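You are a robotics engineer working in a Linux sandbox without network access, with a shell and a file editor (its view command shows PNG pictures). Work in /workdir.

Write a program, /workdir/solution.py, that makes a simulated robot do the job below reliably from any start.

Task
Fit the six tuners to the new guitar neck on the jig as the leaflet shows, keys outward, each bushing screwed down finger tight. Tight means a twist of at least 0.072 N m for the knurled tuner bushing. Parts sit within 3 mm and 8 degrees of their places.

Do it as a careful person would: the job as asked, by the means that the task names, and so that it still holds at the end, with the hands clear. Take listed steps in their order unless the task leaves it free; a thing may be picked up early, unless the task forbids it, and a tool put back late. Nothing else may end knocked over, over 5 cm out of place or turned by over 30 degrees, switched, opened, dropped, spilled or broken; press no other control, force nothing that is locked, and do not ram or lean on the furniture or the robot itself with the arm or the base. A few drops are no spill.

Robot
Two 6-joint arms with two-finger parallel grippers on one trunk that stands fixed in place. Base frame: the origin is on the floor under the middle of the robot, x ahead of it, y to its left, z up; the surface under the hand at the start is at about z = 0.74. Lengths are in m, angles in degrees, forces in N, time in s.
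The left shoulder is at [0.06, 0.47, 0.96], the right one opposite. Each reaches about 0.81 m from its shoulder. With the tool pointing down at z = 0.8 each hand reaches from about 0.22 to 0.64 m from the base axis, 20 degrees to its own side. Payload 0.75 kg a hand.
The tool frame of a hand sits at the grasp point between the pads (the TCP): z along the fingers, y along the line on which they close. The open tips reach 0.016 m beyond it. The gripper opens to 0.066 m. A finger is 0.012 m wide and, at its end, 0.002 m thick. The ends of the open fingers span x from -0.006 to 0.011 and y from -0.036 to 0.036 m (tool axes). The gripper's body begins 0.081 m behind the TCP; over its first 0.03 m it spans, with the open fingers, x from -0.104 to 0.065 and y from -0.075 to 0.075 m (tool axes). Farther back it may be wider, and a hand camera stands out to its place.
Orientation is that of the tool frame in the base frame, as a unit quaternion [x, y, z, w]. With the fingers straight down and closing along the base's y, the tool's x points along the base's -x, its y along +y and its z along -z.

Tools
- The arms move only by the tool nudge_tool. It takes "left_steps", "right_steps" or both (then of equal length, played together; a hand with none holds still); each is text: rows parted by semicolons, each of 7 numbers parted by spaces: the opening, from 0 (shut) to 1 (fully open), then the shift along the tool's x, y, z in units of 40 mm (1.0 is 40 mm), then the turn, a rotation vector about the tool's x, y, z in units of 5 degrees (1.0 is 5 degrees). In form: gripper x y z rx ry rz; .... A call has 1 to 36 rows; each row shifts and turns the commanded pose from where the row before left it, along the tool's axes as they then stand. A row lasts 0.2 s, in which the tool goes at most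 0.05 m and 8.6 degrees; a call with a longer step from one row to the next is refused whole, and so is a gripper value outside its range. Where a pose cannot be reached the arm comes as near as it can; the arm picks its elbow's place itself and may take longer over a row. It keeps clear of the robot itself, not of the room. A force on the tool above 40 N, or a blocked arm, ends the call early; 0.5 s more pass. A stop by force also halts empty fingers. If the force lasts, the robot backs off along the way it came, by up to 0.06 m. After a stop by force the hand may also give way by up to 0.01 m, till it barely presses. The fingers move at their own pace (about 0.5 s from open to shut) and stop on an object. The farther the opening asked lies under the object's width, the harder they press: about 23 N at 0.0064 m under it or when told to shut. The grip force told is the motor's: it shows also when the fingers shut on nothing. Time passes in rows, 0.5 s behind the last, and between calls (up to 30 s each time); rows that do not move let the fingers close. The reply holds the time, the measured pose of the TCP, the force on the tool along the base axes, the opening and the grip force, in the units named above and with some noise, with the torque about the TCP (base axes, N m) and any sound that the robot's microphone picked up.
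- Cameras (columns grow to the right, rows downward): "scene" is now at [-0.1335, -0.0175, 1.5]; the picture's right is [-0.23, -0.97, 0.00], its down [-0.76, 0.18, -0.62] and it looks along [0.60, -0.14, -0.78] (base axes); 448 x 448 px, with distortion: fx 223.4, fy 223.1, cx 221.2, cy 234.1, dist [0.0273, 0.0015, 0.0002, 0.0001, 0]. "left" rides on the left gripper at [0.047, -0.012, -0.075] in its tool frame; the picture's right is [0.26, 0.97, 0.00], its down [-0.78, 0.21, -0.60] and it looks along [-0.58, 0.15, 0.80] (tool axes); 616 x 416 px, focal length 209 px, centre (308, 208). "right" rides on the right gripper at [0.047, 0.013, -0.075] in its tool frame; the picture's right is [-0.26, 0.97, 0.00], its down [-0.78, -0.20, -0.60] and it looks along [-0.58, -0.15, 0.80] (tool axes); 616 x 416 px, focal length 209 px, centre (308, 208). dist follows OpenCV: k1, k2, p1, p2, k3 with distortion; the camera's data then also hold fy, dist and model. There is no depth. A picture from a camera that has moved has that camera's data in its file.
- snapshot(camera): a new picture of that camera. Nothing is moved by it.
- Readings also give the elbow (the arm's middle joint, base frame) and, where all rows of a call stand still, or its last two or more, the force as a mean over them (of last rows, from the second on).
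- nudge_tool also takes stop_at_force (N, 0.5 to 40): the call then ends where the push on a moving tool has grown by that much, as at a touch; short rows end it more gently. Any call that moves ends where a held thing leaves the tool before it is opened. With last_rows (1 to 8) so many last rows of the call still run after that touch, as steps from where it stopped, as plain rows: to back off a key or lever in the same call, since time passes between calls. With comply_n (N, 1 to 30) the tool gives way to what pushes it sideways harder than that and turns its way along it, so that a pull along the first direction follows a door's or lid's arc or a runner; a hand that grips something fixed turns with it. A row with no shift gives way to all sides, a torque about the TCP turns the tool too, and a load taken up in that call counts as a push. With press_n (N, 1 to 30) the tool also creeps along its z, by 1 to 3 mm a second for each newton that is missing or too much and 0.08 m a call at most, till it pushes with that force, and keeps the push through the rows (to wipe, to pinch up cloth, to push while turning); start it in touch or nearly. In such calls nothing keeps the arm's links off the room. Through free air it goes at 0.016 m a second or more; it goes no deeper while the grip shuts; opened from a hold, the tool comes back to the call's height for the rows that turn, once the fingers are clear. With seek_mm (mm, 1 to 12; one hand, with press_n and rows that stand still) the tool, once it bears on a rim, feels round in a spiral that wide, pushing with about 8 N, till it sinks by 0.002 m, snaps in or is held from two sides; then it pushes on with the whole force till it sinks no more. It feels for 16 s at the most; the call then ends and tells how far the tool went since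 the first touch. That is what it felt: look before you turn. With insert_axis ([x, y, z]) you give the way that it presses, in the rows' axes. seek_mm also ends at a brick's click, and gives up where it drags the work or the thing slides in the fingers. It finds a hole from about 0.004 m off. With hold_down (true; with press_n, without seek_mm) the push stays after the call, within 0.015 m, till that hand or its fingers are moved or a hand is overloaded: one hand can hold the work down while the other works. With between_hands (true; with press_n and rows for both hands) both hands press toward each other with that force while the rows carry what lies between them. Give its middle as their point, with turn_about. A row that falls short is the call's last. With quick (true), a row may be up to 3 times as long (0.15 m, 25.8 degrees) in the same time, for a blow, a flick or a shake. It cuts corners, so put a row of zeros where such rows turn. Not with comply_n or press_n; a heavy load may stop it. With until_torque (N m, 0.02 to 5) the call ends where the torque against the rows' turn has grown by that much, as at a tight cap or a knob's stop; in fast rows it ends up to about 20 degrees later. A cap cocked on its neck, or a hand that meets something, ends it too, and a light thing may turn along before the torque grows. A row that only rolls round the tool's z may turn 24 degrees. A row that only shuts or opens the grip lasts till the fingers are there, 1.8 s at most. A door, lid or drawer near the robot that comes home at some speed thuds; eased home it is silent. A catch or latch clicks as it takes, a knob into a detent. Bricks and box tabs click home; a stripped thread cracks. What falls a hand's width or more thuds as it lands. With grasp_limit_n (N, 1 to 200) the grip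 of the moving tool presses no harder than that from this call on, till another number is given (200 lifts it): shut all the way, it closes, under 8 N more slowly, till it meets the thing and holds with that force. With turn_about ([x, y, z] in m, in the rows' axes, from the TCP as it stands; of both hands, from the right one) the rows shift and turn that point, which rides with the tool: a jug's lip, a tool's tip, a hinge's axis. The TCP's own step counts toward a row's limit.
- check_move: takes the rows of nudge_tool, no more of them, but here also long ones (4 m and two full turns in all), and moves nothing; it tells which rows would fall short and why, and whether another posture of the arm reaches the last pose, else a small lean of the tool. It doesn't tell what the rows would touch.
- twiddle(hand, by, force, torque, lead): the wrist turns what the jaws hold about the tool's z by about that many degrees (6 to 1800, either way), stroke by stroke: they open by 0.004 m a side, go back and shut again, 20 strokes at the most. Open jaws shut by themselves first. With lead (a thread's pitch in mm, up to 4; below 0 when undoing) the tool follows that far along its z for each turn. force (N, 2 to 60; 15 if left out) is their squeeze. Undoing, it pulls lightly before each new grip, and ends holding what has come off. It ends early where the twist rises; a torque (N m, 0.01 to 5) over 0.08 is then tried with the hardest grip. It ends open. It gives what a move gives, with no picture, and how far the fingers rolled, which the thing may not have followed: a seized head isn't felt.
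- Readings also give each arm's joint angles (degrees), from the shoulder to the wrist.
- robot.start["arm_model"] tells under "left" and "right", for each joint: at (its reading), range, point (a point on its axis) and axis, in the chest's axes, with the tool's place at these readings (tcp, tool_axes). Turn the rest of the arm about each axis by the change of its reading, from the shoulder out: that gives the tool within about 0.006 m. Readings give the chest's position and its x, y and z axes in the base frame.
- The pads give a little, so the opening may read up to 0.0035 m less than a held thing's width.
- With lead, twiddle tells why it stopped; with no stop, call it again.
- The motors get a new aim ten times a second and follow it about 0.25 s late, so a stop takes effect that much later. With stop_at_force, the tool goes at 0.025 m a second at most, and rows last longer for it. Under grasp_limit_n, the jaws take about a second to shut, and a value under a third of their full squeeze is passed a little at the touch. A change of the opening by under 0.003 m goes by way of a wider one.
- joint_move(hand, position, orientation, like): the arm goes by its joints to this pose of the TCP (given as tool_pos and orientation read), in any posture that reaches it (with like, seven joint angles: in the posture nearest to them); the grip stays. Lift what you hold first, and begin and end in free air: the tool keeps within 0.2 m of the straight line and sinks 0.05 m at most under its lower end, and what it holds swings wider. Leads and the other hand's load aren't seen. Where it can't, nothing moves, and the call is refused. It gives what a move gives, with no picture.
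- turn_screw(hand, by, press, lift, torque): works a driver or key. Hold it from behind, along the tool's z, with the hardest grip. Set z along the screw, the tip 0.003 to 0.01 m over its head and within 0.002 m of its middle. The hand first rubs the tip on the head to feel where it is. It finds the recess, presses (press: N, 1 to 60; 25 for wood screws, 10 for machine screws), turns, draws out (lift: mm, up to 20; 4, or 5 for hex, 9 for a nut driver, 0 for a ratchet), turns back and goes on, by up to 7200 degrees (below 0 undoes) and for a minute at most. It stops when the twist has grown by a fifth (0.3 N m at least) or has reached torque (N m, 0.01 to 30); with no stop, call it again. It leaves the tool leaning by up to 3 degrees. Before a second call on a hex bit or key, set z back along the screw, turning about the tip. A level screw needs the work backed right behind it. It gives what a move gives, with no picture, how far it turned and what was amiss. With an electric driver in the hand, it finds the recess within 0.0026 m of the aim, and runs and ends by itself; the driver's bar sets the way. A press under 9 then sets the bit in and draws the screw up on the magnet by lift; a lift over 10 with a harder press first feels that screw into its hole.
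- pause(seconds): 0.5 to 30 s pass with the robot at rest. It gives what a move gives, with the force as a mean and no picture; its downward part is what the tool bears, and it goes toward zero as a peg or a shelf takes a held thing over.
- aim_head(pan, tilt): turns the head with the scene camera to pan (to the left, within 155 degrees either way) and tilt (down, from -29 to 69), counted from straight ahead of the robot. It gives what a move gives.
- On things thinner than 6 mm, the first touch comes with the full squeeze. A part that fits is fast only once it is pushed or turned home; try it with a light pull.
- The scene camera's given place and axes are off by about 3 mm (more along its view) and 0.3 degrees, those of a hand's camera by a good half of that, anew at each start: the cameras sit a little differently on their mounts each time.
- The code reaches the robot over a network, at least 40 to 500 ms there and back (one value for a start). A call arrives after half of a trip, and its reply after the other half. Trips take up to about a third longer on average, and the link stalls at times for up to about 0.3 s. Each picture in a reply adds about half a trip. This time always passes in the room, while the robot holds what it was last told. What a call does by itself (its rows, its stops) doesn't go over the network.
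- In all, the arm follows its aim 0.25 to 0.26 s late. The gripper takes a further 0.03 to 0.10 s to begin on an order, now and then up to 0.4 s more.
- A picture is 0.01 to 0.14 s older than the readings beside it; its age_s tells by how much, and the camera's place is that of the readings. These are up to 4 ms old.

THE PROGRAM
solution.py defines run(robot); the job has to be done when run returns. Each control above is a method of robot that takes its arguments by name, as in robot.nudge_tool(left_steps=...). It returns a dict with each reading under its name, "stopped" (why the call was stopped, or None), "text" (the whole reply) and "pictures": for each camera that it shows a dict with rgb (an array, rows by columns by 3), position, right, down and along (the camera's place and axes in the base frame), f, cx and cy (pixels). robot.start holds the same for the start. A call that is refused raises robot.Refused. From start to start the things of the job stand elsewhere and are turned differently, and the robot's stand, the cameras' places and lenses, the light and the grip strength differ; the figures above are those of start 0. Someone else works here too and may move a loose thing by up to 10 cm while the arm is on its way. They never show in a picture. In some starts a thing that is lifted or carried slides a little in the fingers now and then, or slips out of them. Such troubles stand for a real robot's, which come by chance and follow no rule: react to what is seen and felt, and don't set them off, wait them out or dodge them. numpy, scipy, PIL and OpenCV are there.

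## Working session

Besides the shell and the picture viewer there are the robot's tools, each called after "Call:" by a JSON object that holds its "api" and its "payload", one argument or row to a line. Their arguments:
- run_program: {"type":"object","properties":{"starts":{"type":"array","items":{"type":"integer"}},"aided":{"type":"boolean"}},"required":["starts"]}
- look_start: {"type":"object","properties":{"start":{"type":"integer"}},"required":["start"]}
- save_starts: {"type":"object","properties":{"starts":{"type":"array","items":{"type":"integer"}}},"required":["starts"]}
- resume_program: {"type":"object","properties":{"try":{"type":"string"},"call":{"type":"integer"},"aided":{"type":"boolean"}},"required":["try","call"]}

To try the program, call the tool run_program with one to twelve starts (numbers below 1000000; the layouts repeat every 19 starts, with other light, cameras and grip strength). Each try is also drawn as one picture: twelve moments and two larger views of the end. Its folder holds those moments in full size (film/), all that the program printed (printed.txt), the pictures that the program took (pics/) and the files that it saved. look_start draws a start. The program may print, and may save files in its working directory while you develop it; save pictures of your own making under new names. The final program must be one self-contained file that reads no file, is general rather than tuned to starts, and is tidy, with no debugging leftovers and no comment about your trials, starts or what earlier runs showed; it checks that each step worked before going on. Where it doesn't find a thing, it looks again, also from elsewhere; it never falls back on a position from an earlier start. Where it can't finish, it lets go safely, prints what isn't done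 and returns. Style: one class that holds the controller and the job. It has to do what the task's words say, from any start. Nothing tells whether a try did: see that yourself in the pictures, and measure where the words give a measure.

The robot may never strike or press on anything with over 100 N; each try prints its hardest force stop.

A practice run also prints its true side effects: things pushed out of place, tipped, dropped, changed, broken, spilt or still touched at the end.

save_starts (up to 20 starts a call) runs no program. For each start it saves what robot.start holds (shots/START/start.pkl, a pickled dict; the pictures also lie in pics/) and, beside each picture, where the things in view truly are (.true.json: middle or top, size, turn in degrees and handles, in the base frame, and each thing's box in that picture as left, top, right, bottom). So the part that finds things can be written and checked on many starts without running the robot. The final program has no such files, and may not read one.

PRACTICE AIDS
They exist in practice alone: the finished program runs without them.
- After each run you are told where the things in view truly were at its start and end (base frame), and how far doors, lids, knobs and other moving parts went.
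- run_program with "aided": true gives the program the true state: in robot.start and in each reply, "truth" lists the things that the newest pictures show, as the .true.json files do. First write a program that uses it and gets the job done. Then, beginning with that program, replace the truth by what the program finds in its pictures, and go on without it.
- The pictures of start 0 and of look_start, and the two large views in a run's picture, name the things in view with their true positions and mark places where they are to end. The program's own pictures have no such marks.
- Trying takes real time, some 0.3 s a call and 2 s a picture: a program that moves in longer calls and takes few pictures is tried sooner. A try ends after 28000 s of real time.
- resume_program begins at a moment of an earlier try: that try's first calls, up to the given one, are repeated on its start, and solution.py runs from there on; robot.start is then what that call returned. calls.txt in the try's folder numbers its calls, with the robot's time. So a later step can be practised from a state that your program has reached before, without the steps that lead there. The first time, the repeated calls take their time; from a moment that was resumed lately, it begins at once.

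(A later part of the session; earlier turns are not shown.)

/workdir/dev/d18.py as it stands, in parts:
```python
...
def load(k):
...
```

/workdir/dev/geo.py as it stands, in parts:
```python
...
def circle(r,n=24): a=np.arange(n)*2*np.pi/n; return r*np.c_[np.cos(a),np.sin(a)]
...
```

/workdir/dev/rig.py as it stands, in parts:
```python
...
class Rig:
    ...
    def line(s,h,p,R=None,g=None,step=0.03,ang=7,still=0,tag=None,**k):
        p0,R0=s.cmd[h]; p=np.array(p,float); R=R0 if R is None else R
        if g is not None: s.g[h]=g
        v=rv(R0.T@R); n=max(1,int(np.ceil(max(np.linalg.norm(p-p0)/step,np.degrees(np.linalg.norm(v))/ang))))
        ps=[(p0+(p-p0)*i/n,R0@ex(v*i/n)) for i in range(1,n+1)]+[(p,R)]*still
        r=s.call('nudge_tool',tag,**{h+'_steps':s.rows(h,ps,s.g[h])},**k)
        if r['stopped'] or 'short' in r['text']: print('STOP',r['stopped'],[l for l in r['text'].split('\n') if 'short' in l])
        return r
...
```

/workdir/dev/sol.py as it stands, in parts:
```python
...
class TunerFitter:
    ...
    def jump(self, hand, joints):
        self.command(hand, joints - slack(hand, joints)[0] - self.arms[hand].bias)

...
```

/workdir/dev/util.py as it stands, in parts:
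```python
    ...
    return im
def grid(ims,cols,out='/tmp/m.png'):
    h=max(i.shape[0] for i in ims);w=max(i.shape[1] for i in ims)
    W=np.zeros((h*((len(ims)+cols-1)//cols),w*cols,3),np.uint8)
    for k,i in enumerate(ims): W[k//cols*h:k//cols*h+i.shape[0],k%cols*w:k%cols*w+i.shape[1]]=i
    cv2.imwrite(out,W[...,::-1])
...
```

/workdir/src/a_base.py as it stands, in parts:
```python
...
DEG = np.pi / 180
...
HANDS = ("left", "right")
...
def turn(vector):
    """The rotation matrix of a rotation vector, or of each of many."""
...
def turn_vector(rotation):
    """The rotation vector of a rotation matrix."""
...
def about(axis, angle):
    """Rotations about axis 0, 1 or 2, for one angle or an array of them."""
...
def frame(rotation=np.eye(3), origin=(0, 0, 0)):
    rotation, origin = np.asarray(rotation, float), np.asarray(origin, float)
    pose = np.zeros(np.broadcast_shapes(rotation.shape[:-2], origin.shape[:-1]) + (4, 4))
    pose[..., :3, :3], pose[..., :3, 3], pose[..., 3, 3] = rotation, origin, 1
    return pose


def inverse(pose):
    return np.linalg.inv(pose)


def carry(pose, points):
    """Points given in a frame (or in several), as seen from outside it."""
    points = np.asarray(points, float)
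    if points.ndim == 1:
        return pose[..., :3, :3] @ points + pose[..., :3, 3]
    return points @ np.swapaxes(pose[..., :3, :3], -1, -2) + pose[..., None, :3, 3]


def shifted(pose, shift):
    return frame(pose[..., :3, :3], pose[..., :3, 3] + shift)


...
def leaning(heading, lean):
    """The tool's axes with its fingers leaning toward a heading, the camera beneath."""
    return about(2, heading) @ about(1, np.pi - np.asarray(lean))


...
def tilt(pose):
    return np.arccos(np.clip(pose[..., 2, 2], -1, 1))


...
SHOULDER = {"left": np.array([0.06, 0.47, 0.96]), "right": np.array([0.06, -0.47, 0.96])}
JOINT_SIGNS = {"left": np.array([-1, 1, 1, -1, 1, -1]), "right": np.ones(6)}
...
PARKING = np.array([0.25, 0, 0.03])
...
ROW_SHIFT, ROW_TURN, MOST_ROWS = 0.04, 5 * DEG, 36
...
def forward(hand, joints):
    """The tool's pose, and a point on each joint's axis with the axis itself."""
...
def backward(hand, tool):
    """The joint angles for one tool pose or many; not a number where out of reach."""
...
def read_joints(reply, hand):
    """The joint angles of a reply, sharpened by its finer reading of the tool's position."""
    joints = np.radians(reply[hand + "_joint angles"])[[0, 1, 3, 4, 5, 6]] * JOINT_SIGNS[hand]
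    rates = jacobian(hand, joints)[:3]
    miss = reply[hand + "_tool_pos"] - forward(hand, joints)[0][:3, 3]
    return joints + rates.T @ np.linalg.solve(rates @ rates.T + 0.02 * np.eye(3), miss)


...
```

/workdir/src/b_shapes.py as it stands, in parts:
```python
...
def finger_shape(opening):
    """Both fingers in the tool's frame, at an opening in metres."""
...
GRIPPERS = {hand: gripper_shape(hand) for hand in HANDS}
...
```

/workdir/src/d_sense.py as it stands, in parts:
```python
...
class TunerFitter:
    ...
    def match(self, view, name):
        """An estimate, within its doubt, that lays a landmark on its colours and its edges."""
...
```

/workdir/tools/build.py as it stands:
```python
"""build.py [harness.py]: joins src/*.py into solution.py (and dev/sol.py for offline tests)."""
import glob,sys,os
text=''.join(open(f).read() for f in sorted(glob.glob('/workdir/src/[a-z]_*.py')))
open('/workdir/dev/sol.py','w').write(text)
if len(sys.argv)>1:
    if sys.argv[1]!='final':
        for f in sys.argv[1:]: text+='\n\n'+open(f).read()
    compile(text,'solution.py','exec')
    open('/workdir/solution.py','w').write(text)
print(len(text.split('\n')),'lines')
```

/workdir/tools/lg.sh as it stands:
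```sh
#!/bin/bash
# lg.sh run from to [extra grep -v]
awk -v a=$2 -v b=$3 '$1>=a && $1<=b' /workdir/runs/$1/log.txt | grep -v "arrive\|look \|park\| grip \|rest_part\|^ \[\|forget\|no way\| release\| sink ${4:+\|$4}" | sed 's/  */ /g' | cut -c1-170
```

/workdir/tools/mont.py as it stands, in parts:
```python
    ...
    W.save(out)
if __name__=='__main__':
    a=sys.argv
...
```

```bash
cd /workdir
cat > dev/x13.py <<'E'
def experiment(d):
    g=np.random.default_rng(1); out=[]; R=d.robot.r
    for hand in HANDS:
        d.jump(hand, backward(hand, frame(leaning(0,0), SHOULDER[hand]+PARKING)))
    for n in range(500):
        hand=HANDS[n%5==0]; side=1 if hand=='left' else -1
        while True:
            T=frame(leaning(g.uniform(-180,180)*DEG,g.uniform(-60,60)*DEG)@about(0,g.uniform(-22,22)*DEG),[g.uniform(.17,.3),side*g.uniform(-.15,.5),g.uniform(.75,.88)])
            Ts=shifted(T,np.linspace(.2,0,30)[:,None]*[1,0,0]); J=backward(hand,Ts)
            lo=np.array([-110,-60,37,-100,13,-165])*DEG; hi=np.array([110,69.5,150,100,118,165])*DEG
            if np.isfinite(J).all() and (J>lo).all() and (J<hi).all() and abs(np.diff(J,axis=0)).max()<15*DEG: break
        lead=np.linspace(d.arms[hand].aim,J[0],7)
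        poses=np.array([forward(hand,j)[0] for j in [*lead[:-1],*J]])
        rows=[" ".join(f"{v:.6f}" for v in (1,*s[:3,3]/ROW_SHIFT,*turn_vector(s[:3,:3])/ROW_TURN)) for s in inverse(poses[:-1])@poses[1:]]
        try: t=R.check_move(**{hand+'_steps':';'.join(rows)})['text']
        except Exception as e: t='EXC '+str(e)
        out.append((hand,np.array([*lead[1:-1],*J]),t)); print(n,t[:400],file=d.logf,flush=True)
    pickle.dump(out,open('checks.pkl','wb'))
E
python tools/build.py dev/harness.py dev/x13.py
```

```text
2240 lines
```

Call:
{"api": "run_program", "payload": {
  "starts": [7],
  "aided": true
}}

```text
start 7: the program ran to its end; ended at 239 s after 502 calls; force stops 0; side effects: none; picture: runs/023_start7/film.png
truly, at the start (base frame, m): machine head tuner middle [0.267, 0.084, 0.76], turned 22.0 degrees; machine head tuner middle [0.589, 0.028, 0.76], turned -69.0 degrees; machine head tuner middle [0.485, 0.063, 0.772], turned -133.0 degrees; machine head tuner middle [0.504, 0.266, 0.76], turned 75.0 degrees; machine head tuner middle [0.565, 0.237, 0.76], turned 92.0 degrees; machine head tuner middle [0.278, 0.258, 0.76], turned 3.0 degrees; new guitar neck middle [0.34, -0.323, 0.781], turned -93.0 degrees; knurled tuner bushing middle [0.539, 0.072, 0.76], turned -8.0 degrees; knurled tuner bushing middle [0.319, 0.029, 0.76], turned -15.0 degrees; knurled tuner bushing middle [0.416, 0.047, 0.76], turned 56.0 degrees; knurled tuner bushing middle [0.317, 0.239, 0.747], turned -51.0 degrees; knurled tuner bushing middle [0.28, 0.194, 0.748], turned 53.0 degrees; knurled tuner bushing middle [0.407, 0.236, 0.747], turned 47.0 degrees; tuner board middle [0.425, 0.115, 0.749], turned -90.0 degrees; neck board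 middle [0.339, -0.346, 0.756], turned -93.0 degrees; tuner jig middle [0.495, -0.325, 0.759], turned -90.0 degrees
truly, at the end (base frame, m): machine head tuner middle [0.267, 0.084, 0.76], turned 22.0 degrees; machine head tuner middle [0.589, 0.028, 0.76], turned -69.0 degrees; machine head tuner middle [0.485, 0.063, 0.772], turned -133.0 degrees; machine head tuner middle [0.504, 0.266, 0.76], turned 75.0 degrees; machine head tuner middle [0.565, 0.237, 0.76], turned 92.0 degrees; machine head tuner middle [0.278, 0.258, 0.76], turned 3.0 degrees; new guitar neck middle [0.34, -0.323, 0.781], turned -93.0 degrees; knurled tuner bushing middle [0.539, 0.072, 0.76], turned -8.0 degrees; knurled tuner bushing middle [0.319, 0.029, 0.76], turned -15.0 degrees; knurled tuner bushing middle [0.416, 0.047, 0.76], turned 56.0 degrees; knurled tuner bushing middle [0.317, 0.239, 0.747], turned -51.0 degrees; knurled tuner bushing middle [0.28, 0.194, 0.748], turned 53.0 degrees; knurled tuner bushing middle [0.407, 0.236, 0.747], turned 47.0 degrees; neck board middle [0.339, -0.346, 0.756], turned -93.0 degrees; tuner jig middle [0.495, -0.325, 0.759], turned -90.0 degrees; yellow scrap tray middle [0.565, -0.732, 0.753], turned -90.0 degrees
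```

```bash
cd /workdir; head -14 runs/023_start7/log.txt | cut -c1-420; sed 's/^[0-9]* //; s/[0-9.]\+/N/g; s/\(, N\)\+//g' runs/023_start7/log.txt | cut -c1-170 | sort | uniq -c | sort -rn | head -20
```

```text
0 every row is in reach
1 every row is in reach
2 every row is in reach
3 every row is in reach
4 every row is in reach
5 every row is in reach
6 left hand would fall short: row 28, 29, 30, 31, 32, 33, 34, 35 (row 28: the arm would meet the robot's body; short by 0.004 m and 0.0 degrees; no clear posture reaches the last pose from here)
7 every row is in reach
8 every row is in reach
9 every row is in reach
10 right hand would fall short: row 27, 28, 29, 30, 31, 32, 33, 34, 35 (row 27: the arm would meet the robot's body; short by 0.007 m and 0.0 degrees; no clear posture reaches the last pose from here)
11 left hand would fall short: row 31, 32, 33, 34, 35 (row 31: the arm would meet the robot's body; short by 0.005 m and 0.0 degrees; no clear posture reaches the last pose from here)
12 left hand would fall short: row 35 (row 35: the arm would meet the robot's body; short by 0.006 m and 0.0 degrees; no clear posture reaches the last pose from here; it does with the tool turned by [-2.0, 15.0, 2.0] degrees about the base axes)
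13 every row is in reach
    322 every row is in reach
     82 left hand would fall short: row N (row N: the arm would meet the robot's body; short by N m and N degrees; no clear posture reaches the last pose from here)
     60 left hand would fall short: row N (row N: the arm would meet the robot's body; short by N m and N degrees; no clear posture reaches the last pose from here; it does with 
     25 right hand would fall short: row N (row N: the arm would meet the robot's body; short by N m and N degrees; no clear posture reaches the last pose from here)
     11 right hand would fall short: row N (row N: the arm would meet the robot's body; short by N m and N degrees; no clear posture reaches the last pose from here; it does with
```

```bash
cd /workdir/dev; cat > trunk.py <<'E'
from util import *
import re
C=pickle.load(open('/workdir/runs/023_start7/checks.pkl','rb'))
ok=[];bad=[]
for hand,J,t in C:
    m=re.search(r'\(row (\d+):',t); n=int(m.group(1))-1 if m else len(J)
    if m and n<7: continue
    ok+=[(hand,j) for j in J[5:n]]
    if m: bad.append((hand,J[n]))
def feats(hand,j):
    T,P,A=forward(hand,j); return T,P
if __name__=='__main__':
    import matplotlib; matplotlib.use('Agg'); import matplotlib.pyplot as plt
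    f,a=plt.subplots(2,2,figsize=(14,11))
    for S,c in((ok,'g'),(bad,'r')):
        W=np.array([forward(h,j)[1][3]*(1,1 if h=='left' else -1,1) for h,j in S]); a[0,0].plot(W[:,1],W[:,0],c+'.',ms=3 if c=='g' else 6); a[0,1].plot(W[:,2],W[:,0],c+'.',ms=3 if c=='g' else 6)
        G=[]
        for h,j in S:
            p=carry(forward(h,j)[0],GRIPPERS[h].corners); G.append(p[p[:,0].argmin()]*(1,1 if h=='left' else -1,1))
        W=np.array(G); a[1,0].plot(W[:,1],W[:,0],c+'.',ms=3 if c=='g' else 6); a[1,1].plot(W[:,2],W[:,0],c+'.',ms=3 if c=='g' else 6)
    for x in a.ravel(): x.set_ylim(-.05,.3); x.grid()
    plt.savefig('/tmp/m.png',dpi=75)
E
python trunk.py 2>&1 | tail -3
```

```text
    import matplotlib; matplotlib.use('Agg'); import matplotlib.pyplot as plt
    ^^^^^^^^^^^^^^^^^
ModuleNotFoundError: No module named 'matplotlib'
```

```bash
cd /workdir/dev; cat > plot.py <<'E'
import numpy as np,cv2
def scatter(sets,xr,yr,size=(620,420),title=''):
    im=np.full((size[1],size[0],3),255,np.uint8)
    f=lambda x,y:(int((x-xr[0])/(xr[1]-xr[0])*size[0]),int((1-(y-yr[0])/(yr[1]-yr[0]))*size[1]))
    def ticks(r):
        s=10**np.floor(np.log10((r[1]-r[0])/2)); s*=.5 if (r[1]-r[0])/s<5 else 1 if (r[1]-r[0])/s<12 else 2
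        return np.arange(np.ceil(r[0]/s)*s,r[1],s)
    for x in ticks(xr): cv2.line(im,f(x,yr[0]),f(x,yr[1]),(220,)*3); cv2.putText(im,'%.3g'%x,(f(x,0)[0],size[1]-4),0,.4,(0,0,0))
    for y in ticks(yr): cv2.line(im,f(xr[0],y),f(xr[1],y),(220,)*3); cv2.putText(im,'%.3g'%y,(2,f(0,y)[1]),0,.4,(0,0,0))
    for X,Y,c,r in sets:
        for x,y in zip(X,Y): cv2.circle(im,f(x,y),r,c,-1)
    cv2.putText(im,title,(50,16),0,.5,(0,0,0)); return im
E
python - <<'E'
from trunk import *
from plot import *
S={}
for n,L in(('ok',ok),('bad',bad)):
    W=np.array([forward(h,j)[1][3]*(1,1 if h=='left' else -1,1) for h,j in L]); G=[]
    for h,j in L:
        p=carry(forward(h,j)[0],GRIPPERS[h].corners); G.append(p[p[:,0].argmin()]*(1,1 if h=='left' else -1,1))
    S[n]=W,np.array(G)
ims=[scatter([(S['ok'][k][:,a],S['ok'][k][:,0],(0,160,0),1),(S['bad'][k][:,a],S['bad'][k][:,0],(255,0,0),3)],r,(-.05,.3),title=t) for k,t in((0,'wrist'),(1,'gripper')) for a,r in((1,(-.3,.7)),(2,(.75,1.15)))]
grid(ims,2)
E
```

```text
(no output)
```

View /tmp/m.png

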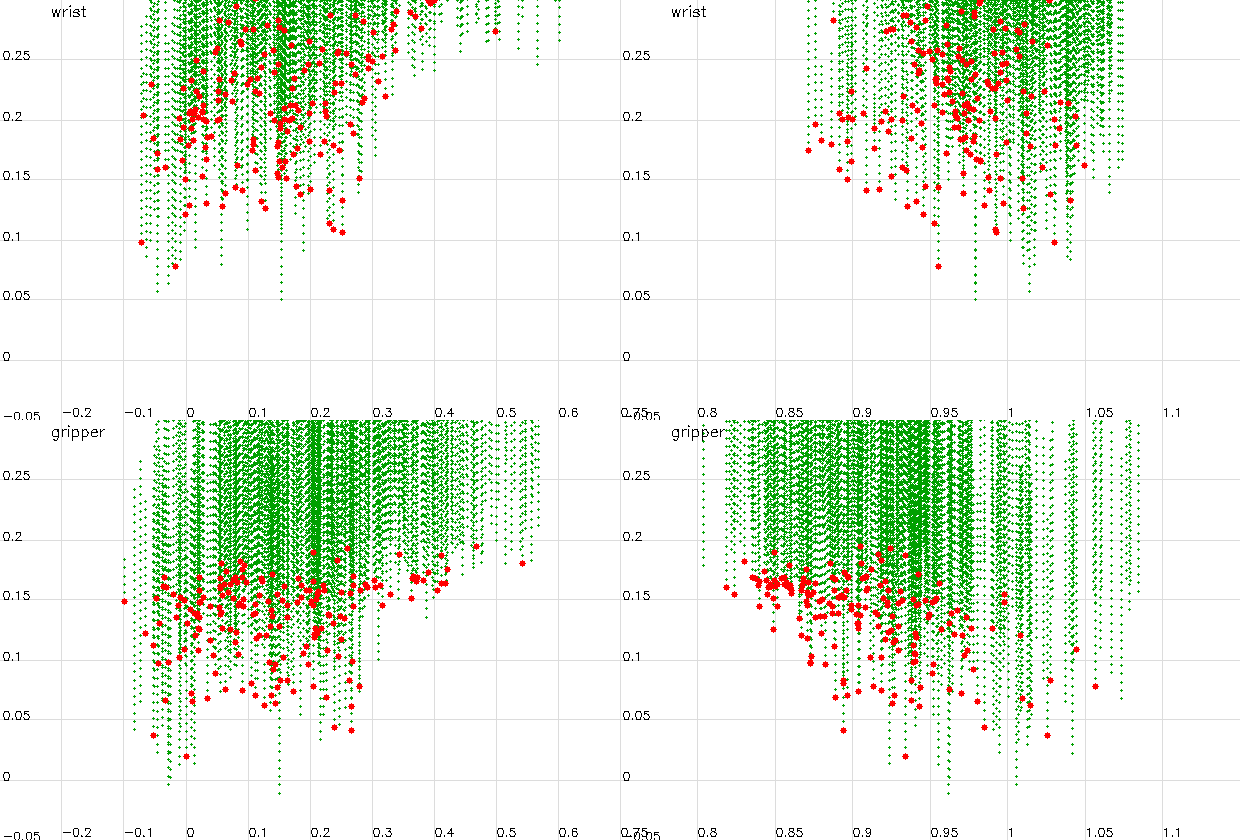

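```bash
cd /workdir/dev; python - <<'E'
from trunk import *
def pts(h,j):
    return carry(forward(h,j)[0],np.vstack([GRIPPERS[h].points,finger_shape(.066).corners]))
O=np.array([pts(*a) for a in ok[::3]]); B=np.array([pts(*a) for a in bad]); print(O.shape,B.shape)
res=[]
for X0 in np.arange(.08,.22,.01):
  for Z0 in np.arange(.78,.98,.01):
    d=lambda P:np.hypot(np.maximum(P[...,0]-X0,0),np.maximum(P[...,2]-Z0,0)).min(1)
    db,do=d(B),d(O); m=np.percentile(db,100); res.append(((do<=m).mean(),X0,Z0,m,np.percentile(db,[5,50,95])))
for r in sorted(res,key=lambda r:r[0])[:8]: print(r)
X0,Z0=sorted(res,key=lambda r:r[0])[0][1:3]
d=lambda P:np.hypot(np.maximum(P[...,0]-X0,0),np.maximum(P[...,2]-Z0,0)).min(1)
db=d(B)
for i in np.argsort(-db)[:8]: print(db[i],bad[i][0],bad[i][1]/DEG,forward(*bad[i])[0][:3,3])
for j in ([64.1,14.6,132.6,-70.3,34.7,-49.8],[71.2,13.6,134.4,-56.8,51.5,-60.4],[83.4,36,96.6,-66.4,46.7,110]):
    print(d(pts('left',np.radians(j)*JOINT_SIGNS['left'])[None]))
E
```

```text
(4617, 456, 3) (178, 456, 3)
(np.float64(0.03855317305609703), np.float64(0.15999999999999998), np.float64(0.8400000000000001), np.float64(0.018517248379550988), array([0.   , 0.007, 0.016]))
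(np.float64(0.03876976391596275), np.float64(0.14999999999999997), np.float64(0.8300000000000001), np.float64(0.03019688441131043), array([0.004, 0.02 , 0.027]))
(np.float64(0.0396361273554256), np.float64(0.13999999999999996), np.float64(0.8200000000000001), np.float64(0.04263618839677419), array([0.015, 0.032, 0.039]))
(np.float64(0.0396361273554256), np.float64(0.15999999999999998), np.float64(0.8300000000000001), np.float64(0.02351772345616321), array([0.   , 0.011, 0.019]))
(np.float64(0.04158544509421702), np.float64(0.11999999999999998), np.float64(0.81), np.float64(0.06342598860496144), array([0.033, 0.053, 0.06 ]))
(np.float64(0.04158544509421702), np.float64(0.12999999999999998), np.float64(0.8200000000000001), np.float64(0.05090254043920565), array([0.021, 0.041, 0.047]))
(np.float64(0.042018626813948454), np.float64(0.13999999999999996), np.float64(0.8300000000000001), np.float64(0.038517248379551006), array([0.01 , 0.028, 0.036]))
(np.float64(0.04245180853367988), np.float64(0.09), np.float64(0.8), np.float64(0.09303297572149405), array([0.059, 0.083, 0.091]))
0.018517248379550988 left [-57.908   4.101 131.79  -14.661  39.861 108.213] [0.196 0.192 0.843]
0.018313513413806715 left [-67.214  12.887 120.323   9.671  49.961 -22.452] [0.213 0.172 0.836]
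0.017888206950475577 left [-62.874  -1.062 137.339   9.95   38.201 -19.171] [0.208 0.229 0.847]
0.01732998382363396 left [-50.22   -2.494 142.062  -0.437  47.328  97.993] [0.198 0.302 0.836]
0.017231976807037336 left [ -74.672    6.935  131.036   28.383   62.077 -164.797] [0.205 0.257 0.854]
0.01709319929997019 left [-56.015  16.487 116.679 -22.956  51.803  94.849] [0.206 0.144 0.836]
0.01674686395427233 left [-39.681  11.481 133.807 -44.07   45.618  83.516] [0.215 0.212 0.822]
0.016513427050975457 left [ -51.509   13.701  126.746  -20.969   43.432 -152.381] [0.217 0.194 0.813]
[0.003]
[0.]
[0.]
```

```bash
cd /workdir; bash tools/lg.sh 022_start70 240 440 "recognise\|measure_grip" | cut -c1-210 | head -90
```

```text
 241 466 972 check_neck
 242 466 974 seated tuner@[ 527 -101 760]/0 view84 -> [ 525 -101 761]/180 fit 0.77 (0.2 1.1 -0.2 | 0.0 0.0 0.0) truth [0.507, -0.102, 0.781] yaw 90.0 tilt 0 z [0.761, 0.8
 242 466 974 seated tuner@[574 -16 760]/0 view84 -> [573 -18 761]/180 fit 0.68 (0.1 0.4 -0.0 | 0.0 0.0 0.0) truth [0.583, -0.018, 0.781] yaw -91.0 tilt 0 z [0.761, 0.801]
 245 476 982 CHECKPOINT 245 call 245
 245 476 982 fit_one bushing 0
 245 476 1018 route bushing@[314 100 756]/180 [573 -19 786]/180 -> leg(right n2 c6.8 [ 394 -205 768]/39) 21.7s
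 245 476 1018 pick bushing@[314 100 756]/180 leg(right n2 c6.8 [ 394 -205 768]/39) [573 -19 786]/180
 247 506 1040 sight right bushing@[317 100 755]/180 -> 0.002878 [317 100 755]/0 truth [0.309, 0.1, 0.747] yaw -99.0 tilt 180 z [0.74, 0.755]
 253 512 1045 CHECKPOINT 253 call 253
 253 512 1045 fit_one bushing 0
 253 512 1068 route bushing@[317 100 755]/180 [589 -22 786]/180 -> leg(right n2 c8.0 [ 394 -203 765]/50) 16.7s
 253 512 1068 pick bushing@[317 100 755]/180 leg(right n2 c8.0 [ 394 -203 765]/50) [589 -22 786]/180
 255 534 1083 sight right bushing@[315 101 755]/180 -> 0.002561 [315 101 755]/0 truth [0.309, 0.1, 0.747] yaw -99.0 tilt 180 z [0.74, 0.755]
 262 541 1108 route bushing@[315 101 755]/180 [589 -22 786]/180 right -> leg(right n2 c4.8 [ 382 -181 767]/35) 10.0s
 262 541 1108 set_down right leg(right n2 c4.8 [ 382 -181 767]/35)
 269 562 1131 route bushing@[ 386 -182 760]/90 [589 -22 786]/180 -> leg(right n1 c2.6 [584 -25 809]/46) 0.1s
 269 562 1131 pick bushing@[ 386 -182 760]/90 leg(right n1 c2.6 [584 -25 809]/46) [589 -22 786]/180
 271 570 1138 sight right bushing@[ 383 -177 756]/70 -> 0.00957 [ 383 -177 756]/110 truth [0.381, -0.183, 0.759] yaw 155.0 tilt 68 z [0.747, 0.77]
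 271 570 1138 route bushing@[ 383 -177 756]/70 [589 -22 786]/180 -> leg(right n1 c2.0 [584 -25 809]/46) 0.1s
 273 573 1141 sight right bushing@[ 383 -177 755]/70 -> 0.0008784 [ 383 -177 755]/110 truth [0.381, -0.183, 0.759] yaw 155.0 tilt 68 z [0.747, 0.77]
 280 580 1148 route bushing@[ 383 -177 755]/70 [589 -22 786]/180 right -> leg(right n1 c0.1 [586 -24 809]/45) 0.1s
 280 580 1148 insert right [586 -24 809]/45 0
 293 596 1170 seated bushing@[574 -18 786]/0 view96 -> [574 -17 783]/180 fit 0.77 (-0.0 0.7 3.5 | -0.2 -0.0 -0.0) truth [0.569, -0.018, 0.789] yaw -138.0 tilt 0 z [0.782,
 293 596 1170 CHECKPOINT 293 call 293
 293 596 1171 fit_one bushing 5
 293 596 1172 route bushing@[538 150 752]/0 [ 527 -102 786]/180 -> leg(left n1 c2.7 [523 -96 808]/51) 0.3s
 293 596 1172 route bushing@[469 171 752]/0 [ 527 -102 786]/180 -> leg(left n1 c2.7 [523 -96 808]/51) 0.3s
 293 596 1173 route bushing@[461 26 739]/0 [ 527 -102 786]/180 -> leg(right n1 c0.9 [ 525 -104 811]/28) 0.2s
 293 596 1173 route bushing@[461 -53 739]/0 [ 527 -102 786]/180 -> leg(right n1 c0.7 [ 526 -103 811]/20) 0.3s
 293 596 1174 route bushing@[319 1 739]/0 [ 527 -102 786]/180 -> leg(right n1 c0.5 [ 526 -103 811]/20) 0.4s
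 293 596 1174 pick bushing@[319 1 739]/0 leg(right n1 c0.5 [ 526 -103 811]/20) [ 527 -102 786]/180
 295 601 1179 sight right bushing@[319 1 740]/0 -> 0.0008896 [319 1 740]/180 truth [0.313, 0.001, 0.748] yaw -30.0 tilt 0 z [0.74, 0.755]
 304 610 1187 route bushing@[319 1 740]/0 [ 527 -102 786]/180 right -> leg(right n1 c-0.5 [ 526 -103 810]/21) 0.1s
 304 610 1187 insert right [ 526 -103 810]/21 5
 317 624 1209 seated bushing@[ 526 -102 786]/0 view102 -> [ 527 -101 782]/180 fit 0.92 (0.6 -0.2 3.3 | 0.1 0.1 0.0) truth [0.521, -0.102, 0.789] yaw -49.0 tilt 0 z [0.782
 317 624 1209 CHECKPOINT 317 call 317
 317 624 1209 screw_down bushing@[ 526 -102 786]/0
 317 624 1209 stroke_arc -> [right map] 91 deg, lean 22
 319 627 1212 seated bushing@[ 526 -102 786]/0 view103 -> [ 527 -101 782]/180 fit 0.92 (0.7 -0.3 3.1 | 0.1 0.2 0.0) truth [0.521, -0.102, 0.789] yaw -49.0 tilt 0 z [0.782
 322 635 1222 stroke right -> deg 91 tq 0.06 w 13.9/20 start [-2. -2.5 -3.2] end [ 0. -1.1 -3. ] yaw -139.0 z 0.782
 325 644 1233 stroke right -> deg 91 tq 0.09 w 14.1/20 start [1.5 1.8 2.4] end [ 2.9 -1.8 0.8] yaw 131.0 z 0.781
 328 653 1245 stroke right -> deg 91 tq 0.08 w 13.7/21 start [0.7 0.7 1.7] end [ 2.2 -1.4 0.8] yaw 41.0 z 0.781
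 331 663 1261 stroke right -> deg 91 tq 0.05 w 13.9/20 start [0.1 0.8 0.6] end [ 1.8 -1.3 -0.1] yaw -50.0 z 0.781
 334 671 1275 stroke right -> deg 91 tq 0.09 w 14.2/20 start [0.3 0.4 0.6] end [ 1.4 -1.5 -0.1] yaw -141.0 z 0.781
 337 675 1281 seated bushing@[ 526 -102 786]/0 view104 -> [ 526 -102 782]/180 fit 0.91 (0.4 -0.6 2.6 | 0.1 0.1 -0.0) truth [0.521, -0.102, 0.788] yaw -141.0 tilt 0 z [0.7
 340 684 1295 stroke right -> deg 91 tq 0.05 w 13.8/20 start [-0.1 0.1 -0. ] end [ 1.6 -0.3 -0.5] yaw 128.0 z 0.78
 343 693 1311 stroke right -> deg 91 tq 0.04 w 14.0/20 start [0.1 0.3 0.6] end [ 1.7 -0.4 -0.5] yaw 37.0 z 0.78
 346 703 1331 stroke right -> deg 91 tq 0.02 w 13.6/20 start [-0. 0.1 0.2] end [ 1.4 -0.3 -0.4] yaw -55.0 z 0.78
 349 712 1350 stroke right -> deg 91 tq 0.16 w 14.0/20 start [ 0.5 -0.6 -0.6] end [ 0.8 -0.4 -1.6] yaw -146.0 z 0.78
 352 722 1370 stroke right -> deg 91 tq 0.11 w 14.0/20 start [-0.4 -0.6 -1.8] end [ 1.3 -0.5 -2. ] yaw 123.0 z 0.779
 355 724 1375 seated bushing@[ 526 -102 786]/0 view105 -> [ 526 -102 780]/180 fit 0.94 (0.5 -0.3 1.1 | 0.0 0.2 -0.0) truth [0.521, -0.102, 0.787] yaw 123.0 tilt 0 z [0.77
 358 734 1387 stroke right -> deg 91 tq 0.07 w 14.0/20 start [0.3 0.3 1.2] end [ 0.6 -0.1 -1.1] yaw 32.0 z 0.779
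 361 743 1402 stroke right -> deg 91 tq 0.11 w 14.2/20 start [-0.5 0.6 0.6] end [ 1.3 -0.1 -0.7] yaw -56.0 z 0.779
 364 752 1412 stroke right -> deg 91 tq 0.09 w 14.4/20 start [ 0.7 -1.2 -0.2] end [-0. 0.3 -1.4] yaw -64.0 z 0.779
 367 762 1424 stroke right -> deg 91 tq 0.11 w 14.1/20 start [-2.3 -0.4 -1.7] end [ 1.6 -0.1 -1.2] yaw -65.0 z 0.779
 370 770 1435 ! nudge_tool stopped in row 14 (right hand): the held thing left the tool; the commanded pose is now the measured one
 370 770 1435 stroke right -> deg 0 tq -0.02 w 0.0/15 start [0.6 0.8 0.8] end [10.8 -3.9 0.2] yaw -65.0 z 0.779
 373 773 1440 seated bushing@[ 526 -102 786]/0 view106 -> [ 524 -102 780]/180 fit 0.91 (0.8 -0.1 1.1 | 0.1 -0.0 -0.0) truth [0.519, -0.102, 0.786] yaw -65.0 tilt 0 z [0.7
 376 783 1450 stroke right -> deg 91 tq 0.13 w 14.2/20 start [-2.7 -1.1 -2.3] end [ 2.9 -0.9 -1.6] yaw -66.0 z 0.779
 379 791 1461 ! nudge_tool stopped in row 13 (right hand): the held thing left the tool; the commanded pose is now the measured one
 379 791 1461 stroke right -> deg 0 tq -0.04 w 0.0/15 start [1.7 0.6 1.3] end [ 7.7 -0. 4.9] yaw -66.0 z 0.779
 382 800 1473 ! nudge_tool stopped in row 14 (right hand): the held thing left the tool; the commanded pose is now the measured one
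 382 800 1473 stroke right -> deg 0 tq 0.00 w 0.0/15 start [-2.6 -0.7 -2.3] end [ 8.3 -0.5 0.1] yaw -66.0 z 0.779
 385 808 1484 ! nudge_tool stopped in row 12 (right hand): the held thing left the tool; the commanded pose is now the measured one
 385 808 1484 stroke right -> deg 0 tq 0.01 w 0.0/16 start [-1.1 -1.6 -1.5] end [7.2 2.4 0.2] yaw -66.0 z 0.779
 388 812 1489 seated bushing@[ 526 -102 786]/0 view107 -> [ 519 -102 780]/180 fit 0.87 (0.9 0.0 0.8 | 0.1 0.0 -0.0) truth [0.515, -0.103, 0.786] yaw -66.0 tilt 0 z [0.779
 391 820 1498 ! nudge_tool stopped in row 13 (right hand): the held thing left the tool; the commanded pose is now the measured one
 391 820 1498 stroke right -> deg 0 tq 0.01 w 0.1/16 start [-0.9 -0.6 -1.4] end [ 8.7 -0. 0.1] yaw -66.0 z 0.779
 394 829 1508 ! nudge_tool stopped in row 12 (right hand): the held thing left the tool; the commanded pose is now the measured one
 394 829 1508 stroke right -> deg 0 tq -0.02 w 0.0/15 start [-0.5 -1. -1.4] end [7.9 1.7 1.9] yaw -67.0 z 0.779
 397 838 1518 ! nudge_tool stopped in row 11 (right hand): the held thing left the tool; the commanded pose is now the measured one
 397 838 1518 stroke right -> deg 0 tq -0.01 w 0.0/16 start [-0.8 0.5 -1.1] end [7.3 3.3 4.3] yaw -67.0 z 0.779
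 400 841 1522 seated bushing@[ 526 -102 786]/0 view108 -> [ 517 -103 780]/180 fit 0.86 (0.8 0.0 0.9 | 0.1 0.0 0.0) truth [0.512, -0.104, 0.786] yaw -67.0 tilt 0 z [0.779,
 403 849 1531 ! nudge_tool stopped in row 12 (right hand): the held thing left the tool; the commanded pose is now the measured one
 403 849 1531 stroke right -> deg 0 tq 0.00 w 0.1/15 start [ 0.1 -0.4 -0.7] end [8.7 2.1 4.5] yaw -67.0 z 0.779
 406 856 1541 ! nudge_tool stopped in row 11 (right hand): the held thing left the tool; the commanded pose is now the measured one
 406 856 1541 stroke right -> deg 0 tq -0.02 w 0.0/16 start [ 0.2 -0.5 -0.6] end [6.8 3.9 4.5] yaw -67.0 z 0.779
 409 864 1551 ! nudge_tool stopped in row 12 (right hand): the held thing left the tool; the commanded pose is now the measured one
 409 864 1551 stroke right -> deg 0 tq 0.01 w 0.1/16 start [ 1.4 -1.2 0.2] end [6.9 3.1 4.3] yaw -67.0 z 0.779
 412 868 1556 seated bushing@[ 526 -102 786]/0 view109 -> [ 515 -104 780]/180 fit 0.89 (0.7 -0.0 1.2 | 0.1 -0.1 -0.0) truth [0.51, -0.104, 0.786] yaw -67.0 tilt 0 z [0.77
 415 876 1566 ! nudge_tool stopped in row 12 (right hand): the held thing left the tool; the commanded pose is now the measured one
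 415 876 1566 stroke right -> deg 0 tq 0.00 w 0.0/15 start [-0.4 0.3 0.3] end [5.9 5.4 4. ] yaw -67.0 z 0.779
 418 884 1578 ! nudge_tool stopped in row 11 (right hand): the held thing left the tool; the commanded pose is now the measured one
 418 884 1578 stroke right -> deg 0 tq 0.00 w 0.0/16 start [ 0.2 -0.8 -0.3] end [5.1 5. 3.9] yaw -67.0 z 0.779
 421 892 1588 ! nudge_tool stopped in row 11 (right hand): the held thing left the tool; the commanded pose is now the measured one
 421 892 1588 stroke right -> deg 0 tq 0.00 w 0.0/16 start [ 0.1 -0.8 0.6] end [4.8 5.7 3.8] yaw -67.0 z 0.779
 424 895 1593 seated bushing@[ 526 -102 786]/0 view110 -> [ 513 -104 780]/180 fit 0.88 (0.9 0.1 0.8 | 0.2 0.1 -0.0) truth [0.508, -0.105, 0.786] yaw -67.0 tilt 0 z [0.779
 427 904 1602 ! nudge_tool stopped in row 13 (right hand): the held thing left the tool; the commanded pose is now the measured one
 427 904 1602 stroke right -> deg 0 tq -0.03 w 0.0/15 start [ 1.2 -0.5 -0.2] end [8.4 2.7 4.7] yaw -67.0 z 0.779
 430 912 1612 ! nudge_tool stopped in row 12 (right hand): the held thing left the tool; the commanded pose is now the measured one
```

```bash
cd /workdir/dev; cat > strokes.py <<'E'
from util import *
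import re,sys
def commands(run):
    D=pickle.load(open('/workdir/runs/%s/views.pkl'%run,'rb')); cmd={}; out={}
    for c,n,k,r in D['replies']:
        if n=='joint_move':
            h=k['hand']; cmd[h]=forward(h,np.radians(k['like'])[[0,1,3,4,5,6]]*JOINT_SIGNS[h])[0]
        elif n=='nudge_tool':
            h='left' if 'left_steps' in k else 'right'
            if h not in cmd: continue
            for row in k[h+'_steps'].split(';'):
                v=np.array(row.split(),float); cmd[h]=cmd[h]@frame(turn(v[4:]*ROW_TURN),v[1:4]*ROW_SHIFT)
        else: continue
        out[c]=(h,cmd[h].copy(),r,k)
    return out
def table(run):
    C=commands(run); rows=[]
    for l in open('/workdir/runs/%s/log.txt'%run):
        m=re.match(r'\s*(\d+) .* stroke (\w+) ->\s+deg (\S+) tq (\S+) w (\S+)/(\S+) start \[(.*)\] end \[(.*)\] yaw (\S+) z (\S+)',l)
        if m:
            c=int(m.group(1)); h,T,r,k=C[c]; j=read_joints(r,h); dq=(backward(h,T)-j)/DEG
            rows.append(Record(c=c,h=h,dq=dq,j=j,deg=float(m.group(3)),tq=np.array(r[h+'_ft_torque']),f=np.array(r[h+'_force']),w=float(m.group(5)),grip=float(m.group(6)),start=np.array(m.group(7).split(),float),end=np.array(m.group(8).split(),float),yaw=float(m.group(9)),z=float(m.group(10)),stop=r['stopped'],T=forward(h,j)[0]))
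    return rows
if __name__=='__main__':
    np.set_printoptions(precision=2,linewidth=220)
    for run in sys.argv[1:]:
        print(run); last=None
        for s in table(run):
            d=(last-s.yaw+120)%360-120 if last is not None else 0; last=s.yaw
            if not s.stop: print(s.c,'deg %4.0f true %4.0f'%(s.deg,d),'lean %2.0f'%(180-tilt(s.T)/DEG),'w %.1f/%2.0f'%(s.w,s.grip),'dq',s.dq,'tq',s.tq,'move',(s.end-s.start).round(1))
            else: print(s.c,'lost true %4.0f'%d)
E
python strokes.py 022_start70 022_start57 | cut -c1-170 | grep -v "lost true    0"
```

```text
022_start70
322 deg   91 true    0 lean 23 w 13.9/20 dq [ 0.33 -0.42 -1.5  -0.23  0.32  0.27] tq [ 0.24 -0.03  0.06] move [2.  1.4 0.2]
325 deg   91 true   90 lean 24 w 14.1/20 dq [ 0.49 -0.25 -0.98 -0.01  0.21  0.28] tq [ 0.24 -0.06  0.09] move [ 1.4 -3.6 -1.6]
328 deg   91 true   90 lean 24 w 13.7/21 dq [ 0.42 -0.09 -1.15 -0.04  0.36  0.19] tq [ 0.18 -0.01  0.08] move [ 1.5 -2.1 -0.9]
331 deg   91 true   91 lean 23 w 13.9/20 dq [ 0.42 -0.3  -0.81 -0.34  0.03  0.4 ] tq [ 0.29 -0.07  0.05] move [ 1.7 -2.1 -0.7]
334 deg   91 true   91 lean 24 w 14.2/20 dq [ 0.36 -0.04 -1.33 -0.06  0.52  0.21] tq [ 0.32 -0.02  0.09] move [ 1.1 -1.9 -0.7]
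340 deg   91 true   91 lean 24 w 13.8/20 dq [ 0.27 -0.32 -0.88 -0.09  0.31  0.14] tq [ 0.32 -0.11  0.05] move [ 1.7 -0.4 -0.5]
343 deg   91 true   91 lean 23 w 14.0/20 dq [ 0.31 -0.34 -0.78 -0.18  0.24  0.26] tq [ 0.31 -0.1   0.04] move [ 1.6 -0.7 -1.1]
346 deg   91 true   92 lean 23 w 13.6/20 dq [ 0.25 -0.28 -0.86 -0.11  0.25  0.17] tq [ 0.25 -0.02  0.02] move [ 1.4 -0.4 -0.6]
349 deg   91 true   91 lean 23 w 14.0/20 dq [ 0.25 -0.34 -1.03 -0.09  0.41  0.18] tq [ 0.28 -0.21  0.16] move [ 0.3  0.2 -1. ]
352 deg   91 true   91 lean 23 w 14.0/20 dq [ 0.37 -0.58 -0.72 -0.39  0.2   0.49] tq [ 0.37 -0.07  0.11] move [ 1.7  0.1 -0.2]
358 deg   91 true   91 lean 23 w 14.0/20 dq [ 0.26 -0.21 -1.21 -0.17  0.57  0.21] tq [ 0.26 -0.1   0.07] move [ 0.3 -0.4 -2.3]
361 deg   91 true   88 lean 23 w 14.2/20 dq [ 0.31 -0.34 -0.8  -0.35  0.25  0.82] tq [0.34 0.   0.11] move [ 1.8 -0.7 -1.3]
364 deg   91 true    8 lean 24 w 14.4/20 dq [ 0.18 -0.13 -1.44  0.02  0.72  0.14] tq [ 0.32 -0.04  0.09] move [-0.7  1.5 -1.2]
367 deg   91 true    1 lean 23 w 14.1/20 dq [ 0.31 -0.42 -0.87 -0.27  0.19  0.75] tq [ 0.29 -0.11  0.11] move [3.9 0.3 0.5]
376 deg   91 true    1 lean 23 w 14.2/20 dq [ 0.47 -0.63 -0.61 -0.5  -0.08  0.72] tq [ 0.25 -0.07  0.13] move [5.6 0.2 0.7]
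394 lost true    1
442 deg  -34 true    0 lean  3 w 14.1/20 dq [-0.01 -1.97 -0.74  0.09  0.3  -0.65] tq [-0.07  0.   -0.1 ] move [ 0.8 -1.5 -0.3]
445 deg  -34 true    0 lean  3 w 13.9/20 dq [-0.05 -2.12 -0.03  0.31 -0.09 -0.55] tq [ 0.   -0.19 -0.07] move [ 0.7 -0.5 -2. ]
448 deg   35 true    0 lean  3 w 14.5/10 dq [ 0.2  -0.66 -0.51  0.09  0.09  0.51] tq [-0.06  0.21 -0.04] move [ 0.3 -0.8 -3.5]
451 deg   35 true    0 lean  3 w 14.2/10 dq [ 0.16 -0.64 -0.46 -0.12 -0.11  0.71] tq [-0.07  0.23  0.04] move [-0.1  0.  -2.3]
454 deg   34 true    0 lean  3 w 14.6/ 9 dq [-0.04 -0.63 -0.41  0.   -0.38  0.31] tq [-0.1   0.28 -0.03] move [-1.6  0.8 -1.9]
457 deg   34 true    0 lean  3 w 14.3/15 dq [-0.01 -0.79 -0.09  0.12 -0.4   0.71] tq [ 0.19 -0.04  0.05] move [-0.1  0.7 -1.3]
460 deg   34 true    0 lean  3 w 14.2/15 dq [-0.06 -0.91  0.11  0.2  -0.64  0.51] tq [ 0.08 -0.26  0.13] move [-0.5  1.  -0.5]
463 deg   34 true    0 lean  3 w 13.9/20 dq [-0.01 -0.67 -0.3   0.1  -0.38  0.71] tq [0.08 0.16 0.07] move [-0.6  1.  -1.6]
466 deg   34 true    2 lean  3 w 13.9/20 dq [ 0.09 -0.27 -1.1   0.01  0.32  0.71] tq [-0.09  0.28  0.08] move [-0.4  1.  -1.3]
469 deg   34 true    0 lean  3 w 14.1/20 dq [ 0.07 -0.58 -0.42  0.2  -0.19  0.71] tq [ 0.17 -0.06  0.1 ] move [ 0.1  0.2 -1.5]
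472 deg   34 true    0 lean  3 w 14.3/20 dq [ 0.13 -0.59 -0.49  0.19 -0.22  0.41] tq [ 0.16 -0.17  0.12] move [0.4 2.6 0.3]
475 deg   34 true    0 lean  3 w 14.1/20 dq [ 0.14 -0.68 -0.2   0.19 -0.38  0.61] tq [ 0.16 -0.26  0.1 ] move [ 0.3  0.4 -1.1]
482 deg  -34 true    0 lean 49 w 13.7/20 dq [-0.28 -2.08  0.51 -1.82 -0.55  0.82] tq [ 0.01 -0.01 -0.33] move [ 1.8 -0.5 -1. ]
485 deg  -35 true    0 lean 49 w 13.9/20 dq [-0.25 -1.92  0.11 -0.51 -0.33 -0.08] tq [-0.07 -0.05 -0.31] move [-0.5  0.8 -1.3]
488 deg   35 true    0 lean 50 w 14.2/ 9 dq [ 0.22 -0.42 -0.67  0.13  0.36  0.21] tq [ 0.11 -0.07  0.32] move [ 0.3  0.  -1. ]
491 deg   35 true    0 lean 50 w 14.3/ 8 dq [ 0.26 -0.16 -0.79  0.03  0.42  0.21] tq [ 0.16 -0.02  0.33] move [ 1.  -0.1 -0.5]
494 deg   35 true    0 lean 51 w 14.2/10 dq [ 0.19 -0.27 -0.86  0.53  0.43 -0.09] tq [ 0.09 -0.11  0.25] move [ 0.4 -0.2 -1.6]
497 deg   35 true    0 lean 50 w 14.2/14 dq [ 0.34 -0.09 -0.82  0.13  0.67  0.41] tq [ 0.07 -0.08  0.27] move [ 1.7 -0.1 -0.2]
500 deg   34 true    0 lean 51 w 14.1/14 dq [ 0.17 -0.2  -1.01  0.52  0.63  0.21] tq [ 0.05 -0.08  0.31] move [ 0.7  1.1 -0.4]
503 deg   35 true    0 lean 50 w 13.9/20 dq [ 0.28 -0.23 -0.68  0.13  0.46  0.51] tq [ 0.07 -0.09  0.28] move [ 2.2  0.1 -0.2]
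506 deg   34 true    0 lean 50 w 14.2/20 dq [ 0.3  -0.14 -0.88  0.22  0.63  0.41] tq [ 0.06 -0.09  0.25] move [ 0.8  0.2 -0.5]
509 deg   34 true    0 lean 50 w 13.8/20 dq [ 0.31 -0.35 -0.46 -0.17  0.35  0.71] tq [ 0.03 -0.05  0.26] move [ 1.6  0.3 -0.4]
512 deg   35 true    0 lean 50 w 14.1/20 dq [ 0.26 -0.14 -0.9   0.25  0.59  0.31] tq [ 0.   -0.08  0.26] move [ 0.4  0.8 -0.9]
515 deg   34 true    1 lean 51 w 14.1/20 dq [ 0.17 -0.06 -1.24  0.53  0.77  0.21] tq [-0.01 -0.06  0.3 ] move [ 0.   0.5 -1.3]
022_start57
260 deg  112 true    0 lean 19 w 14.2/22 dq [ 0.27 -0.37 -0.7  -0.59 -0.06  0.72] tq [ 0.22 -0.05  0.05] move [ 0.5  0.1 -1. ]
263 deg  112 true  111 lean 19 w 14.0/23 dq [ 0.2  -0.42 -0.9  -0.59  0.1   0.63] tq [ 0.28 -0.05  0.06] move [-1.4  1.5 -1.8]
266 deg  112 true  112 lean 19 w 14.0/23 dq [ 0.15 -0.43 -1.2  -0.19  0.36  0.05] tq [ 0.31 -0.12  0.04] move [-0.9  0.9 -1.1]
269 deg  112 true  112 lean 19 w 13.9/23 dq [ 0.36 -0.29 -1.   -0.5   0.32  0.76] tq [ 0.26 -0.09  0.03] move [ 0.5  0.  -1.3]
275 deg  112 true  113 lean 20 w 14.4/23 dq [ 0.5  -0.27 -1.17 -0.3   0.63  0.18] tq [ 0.33 -0.08  0.05] move [ 2.  -0.9 -1.1]
278 deg  112 true  112 lean 20 w 13.9/23 dq [ 0.42 -0.32 -1.17 -0.21  0.64  0.19] tq [ 0.33 -0.09  0.08] move [ 2.3 -1.8 -1.2]
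281 deg  112 true  112 lean 20 w 13.8/23 dq [ 0.32 -0.38 -0.72 -0.12 -0.    0.21] tq [ 0.26 -0.02  0.02] move [ 1.7 -0.8 -1. ]
284 deg  112 true  112 lean 20 w 14.0/23 dq [ 0.28 -0.29 -1.46 -0.22  0.65  0.22] tq [ 0.32 -0.09  0.05] move [0.6 0.6 0.2]
290 deg  112 true  113 lean 20 w 14.2/23 dq [ 0.41 -0.35 -0.79 -0.23  0.    0.35] tq [ 0.21 -0.07  0.08] move [ 0.7 -0.5 -1.1]
293 deg  112 true   89 lean 20 w 14.2/23 dq [ 0.52 -0.45 -0.76 -0.23  0.26  0.96] tq [ 0.26 -0.07  0.15] move [ 2.2 -1.  -1.4]
296 deg  112 true    8 lean 20 w 14.0/23 dq [ 0.56 -0.44 -0.9   0.07  0.54  0.68] tq [ 0.3  -0.1   0.22] move [ 3.9 -1.3 -1.3]
299 deg  112 true    3 lean 20 w 13.9/23 dq [ 0.46 -0.3  -1.09 -0.04  0.49  0.69] tq [ 0.33 -0.07  0.17] move [ 2.2 -1.2 -0.9]
307 deg  -34 true   -1 lean 13 w 14.3/23 dq [-0.14 -0.52 -0.74  0.17  0.01 -1.25] tq [ 0.09 -0.32 -0.15] move [ 0.3 -0.3 -0.2]
310 deg  -34 true    0 lean 13 w 14.1/23 dq [-0.2  -0.45 -0.68  0.26 -0.01 -1.05] tq [ 0.09 -0.39 -0.16] move [ 0.9  0.5 -0.9]
313 deg   35 true    0 lean 11 w 14.4/ 9 dq [ 0.09 -0.46 -1.   -0.04  0.17  0.53] tq [ 0.27 -0.16  0.02] move [-0.5  0.8 -1.2]
316 deg   35 true    0 lean 11 w 14.7/ 9 dq [ 0.18 -0.57 -0.78 -0.34 -0.01  0.53] tq [ 0.3  -0.2   0.06] move [ 0.2 -0.3 -0.6]
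319 deg   35 true    0 lean 11 w 14.6/ 9 dq [ 0.14 -0.62 -0.64 -0.25 -0.23  0.53] tq [ 0.29 -0.15  0.01] move [-1.   0.5 -1.7]
322 deg   34 true    0 lean 11 w 14.4/14 dq [ 0.16 -0.29 -1.14 -0.34  0.36  1.03] tq [ 0.36 -0.19  0.04] move [ 0.3 -0.5 -1.1]
325 deg   35 true    0 lean 11 w 14.4/12 dq [ 0.15 -0.67 -0.46 -0.25 -0.3   0.63] tq [0.2  0.09 0.01] move [-0.3  1.1 -2.7]
328 deg   34 true    0 lean 12 w 14.2/23 dq [ 0.15 -0.29 -1.08 -0.15  0.56  1.23] tq [ 0.33 -0.16  0.14] move [ 1.2  1.5 -1.4]
331 deg   34 true    0 lean 11 w 14.2/23 dq [ 0.12 -0.38 -0.88 -0.04  0.21  1.13] tq [ 0.33 -0.19  0.13] move [-0.4  0.7 -0.6]
334 deg   34 true    1 lean 11 w 14.1/23 dq [ 0.17 -0.48 -0.78 -0.25 -0.01  1.33] tq [ 0.35 -0.15  0.1 ] move [-0.1  0.9 -0.3]
337 deg   34 true    0 lean 12 w 14.1/22 dq [ 0.16 -0.13 -1.33 -0.15  0.75  1.23] tq [ 0.3  -0.17  0.1 ] move [ 0.6  0.5 -1. ]
340 deg   34 true    0 lean 11 w 14.1/23 dq [ 0.09 -0.59 -0.49  0.05 -0.2   0.93] tq [ 0.16 -0.1   0.09] move [ 0.1  0.9 -0.9]
347 deg  -35 true    0 lean 47 w 14.4/23 dq [-0.24 -1.63  0.33 -0.63 -0.24 -0.2 ] tq [-0.09 -0.01 -0.37] move [-2.3 -2.4 -4.1]
350 deg  -35 true   -8 lean 47 w 14.0/22 dq [-0.14 -1.59  0.   -0.03 -0.02 -0.4 ] tq [-0.01 -0.04 -0.08] move [-0.7  1.5 -0.7]
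353 deg   35 true    0 lean 46 w 15.0/ 9 dq [ 0.23 -0.06 -0.79  0.44  0.39  0.24] tq [ 0.08 -0.12  0.27] move [2.  0.5 0.5]
356 deg   34 true    0 lean 46 w 14.7/10 dq [ 0.31 -0.02 -0.85  0.35  0.49  0.44] tq [ 0.07 -0.1   0.26] move [ 1.9 -0.1  0.6]
359 deg   35 true    0 lean 46 w 14.7/ 8 dq [ 0.27 -0.1  -0.62 -0.05  0.26  0.64] tq [ 0.19 -0.02  0.27] move [ 0.6 -0.4  0.7]
362 deg   35 true    0 lean 46 w 14.6/13 dq [ 0.28 -0.2  -0.64  0.26  0.2   0.34] tq [ 0.05 -0.08  0.27] move [1.7 0.3 0.4]
365 deg   35 true    1 lean 46 w 14.4/14 dq [ 0.26 -0.15 -0.84  0.36  0.43  0.34] tq [ 0.03 -0.08  0.25] move [1.4 0.  0.4]
368 deg   35 true    9 lean 46 w 14.2/23 dq [ 0.34 -0.22 -0.71  0.34  0.35  0.54] tq [ 0.11 -0.11  0.32] move [ 2.  -0.4  0.6]
371 deg   34 true    1 lean 46 w 14.0/23 dq [ 0.33 -0.21 -0.8   0.35  0.38  0.44] tq [ 0.16 -0.13  0.44] move [ 1.5 -0.5  0.4]
374 deg   35 true    1 lean 46 w 14.3/23 dq [ 0.4  -0.17 -0.89  0.37  0.51  0.64] tq [ 0.06 -0.11  0.32] move [ 2.6 -0.6  0.5]
377 deg   35 true    0 lean 46 w 14.2/23 dq [ 0.36 -0.2  -0.8   0.16  0.51  0.74] tq [ 0.15 -0.08  0.4 ] move [ 2.6 -1.1  0.4]
380 deg   34 true    0 lean 46 w 13.9/23 dq [ 0.42 -0.1  -1.01  0.34  0.69  0.64] tq [ 0.09 -0.14  0.36] move [ 1.2 -0.7 -0.7]
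```

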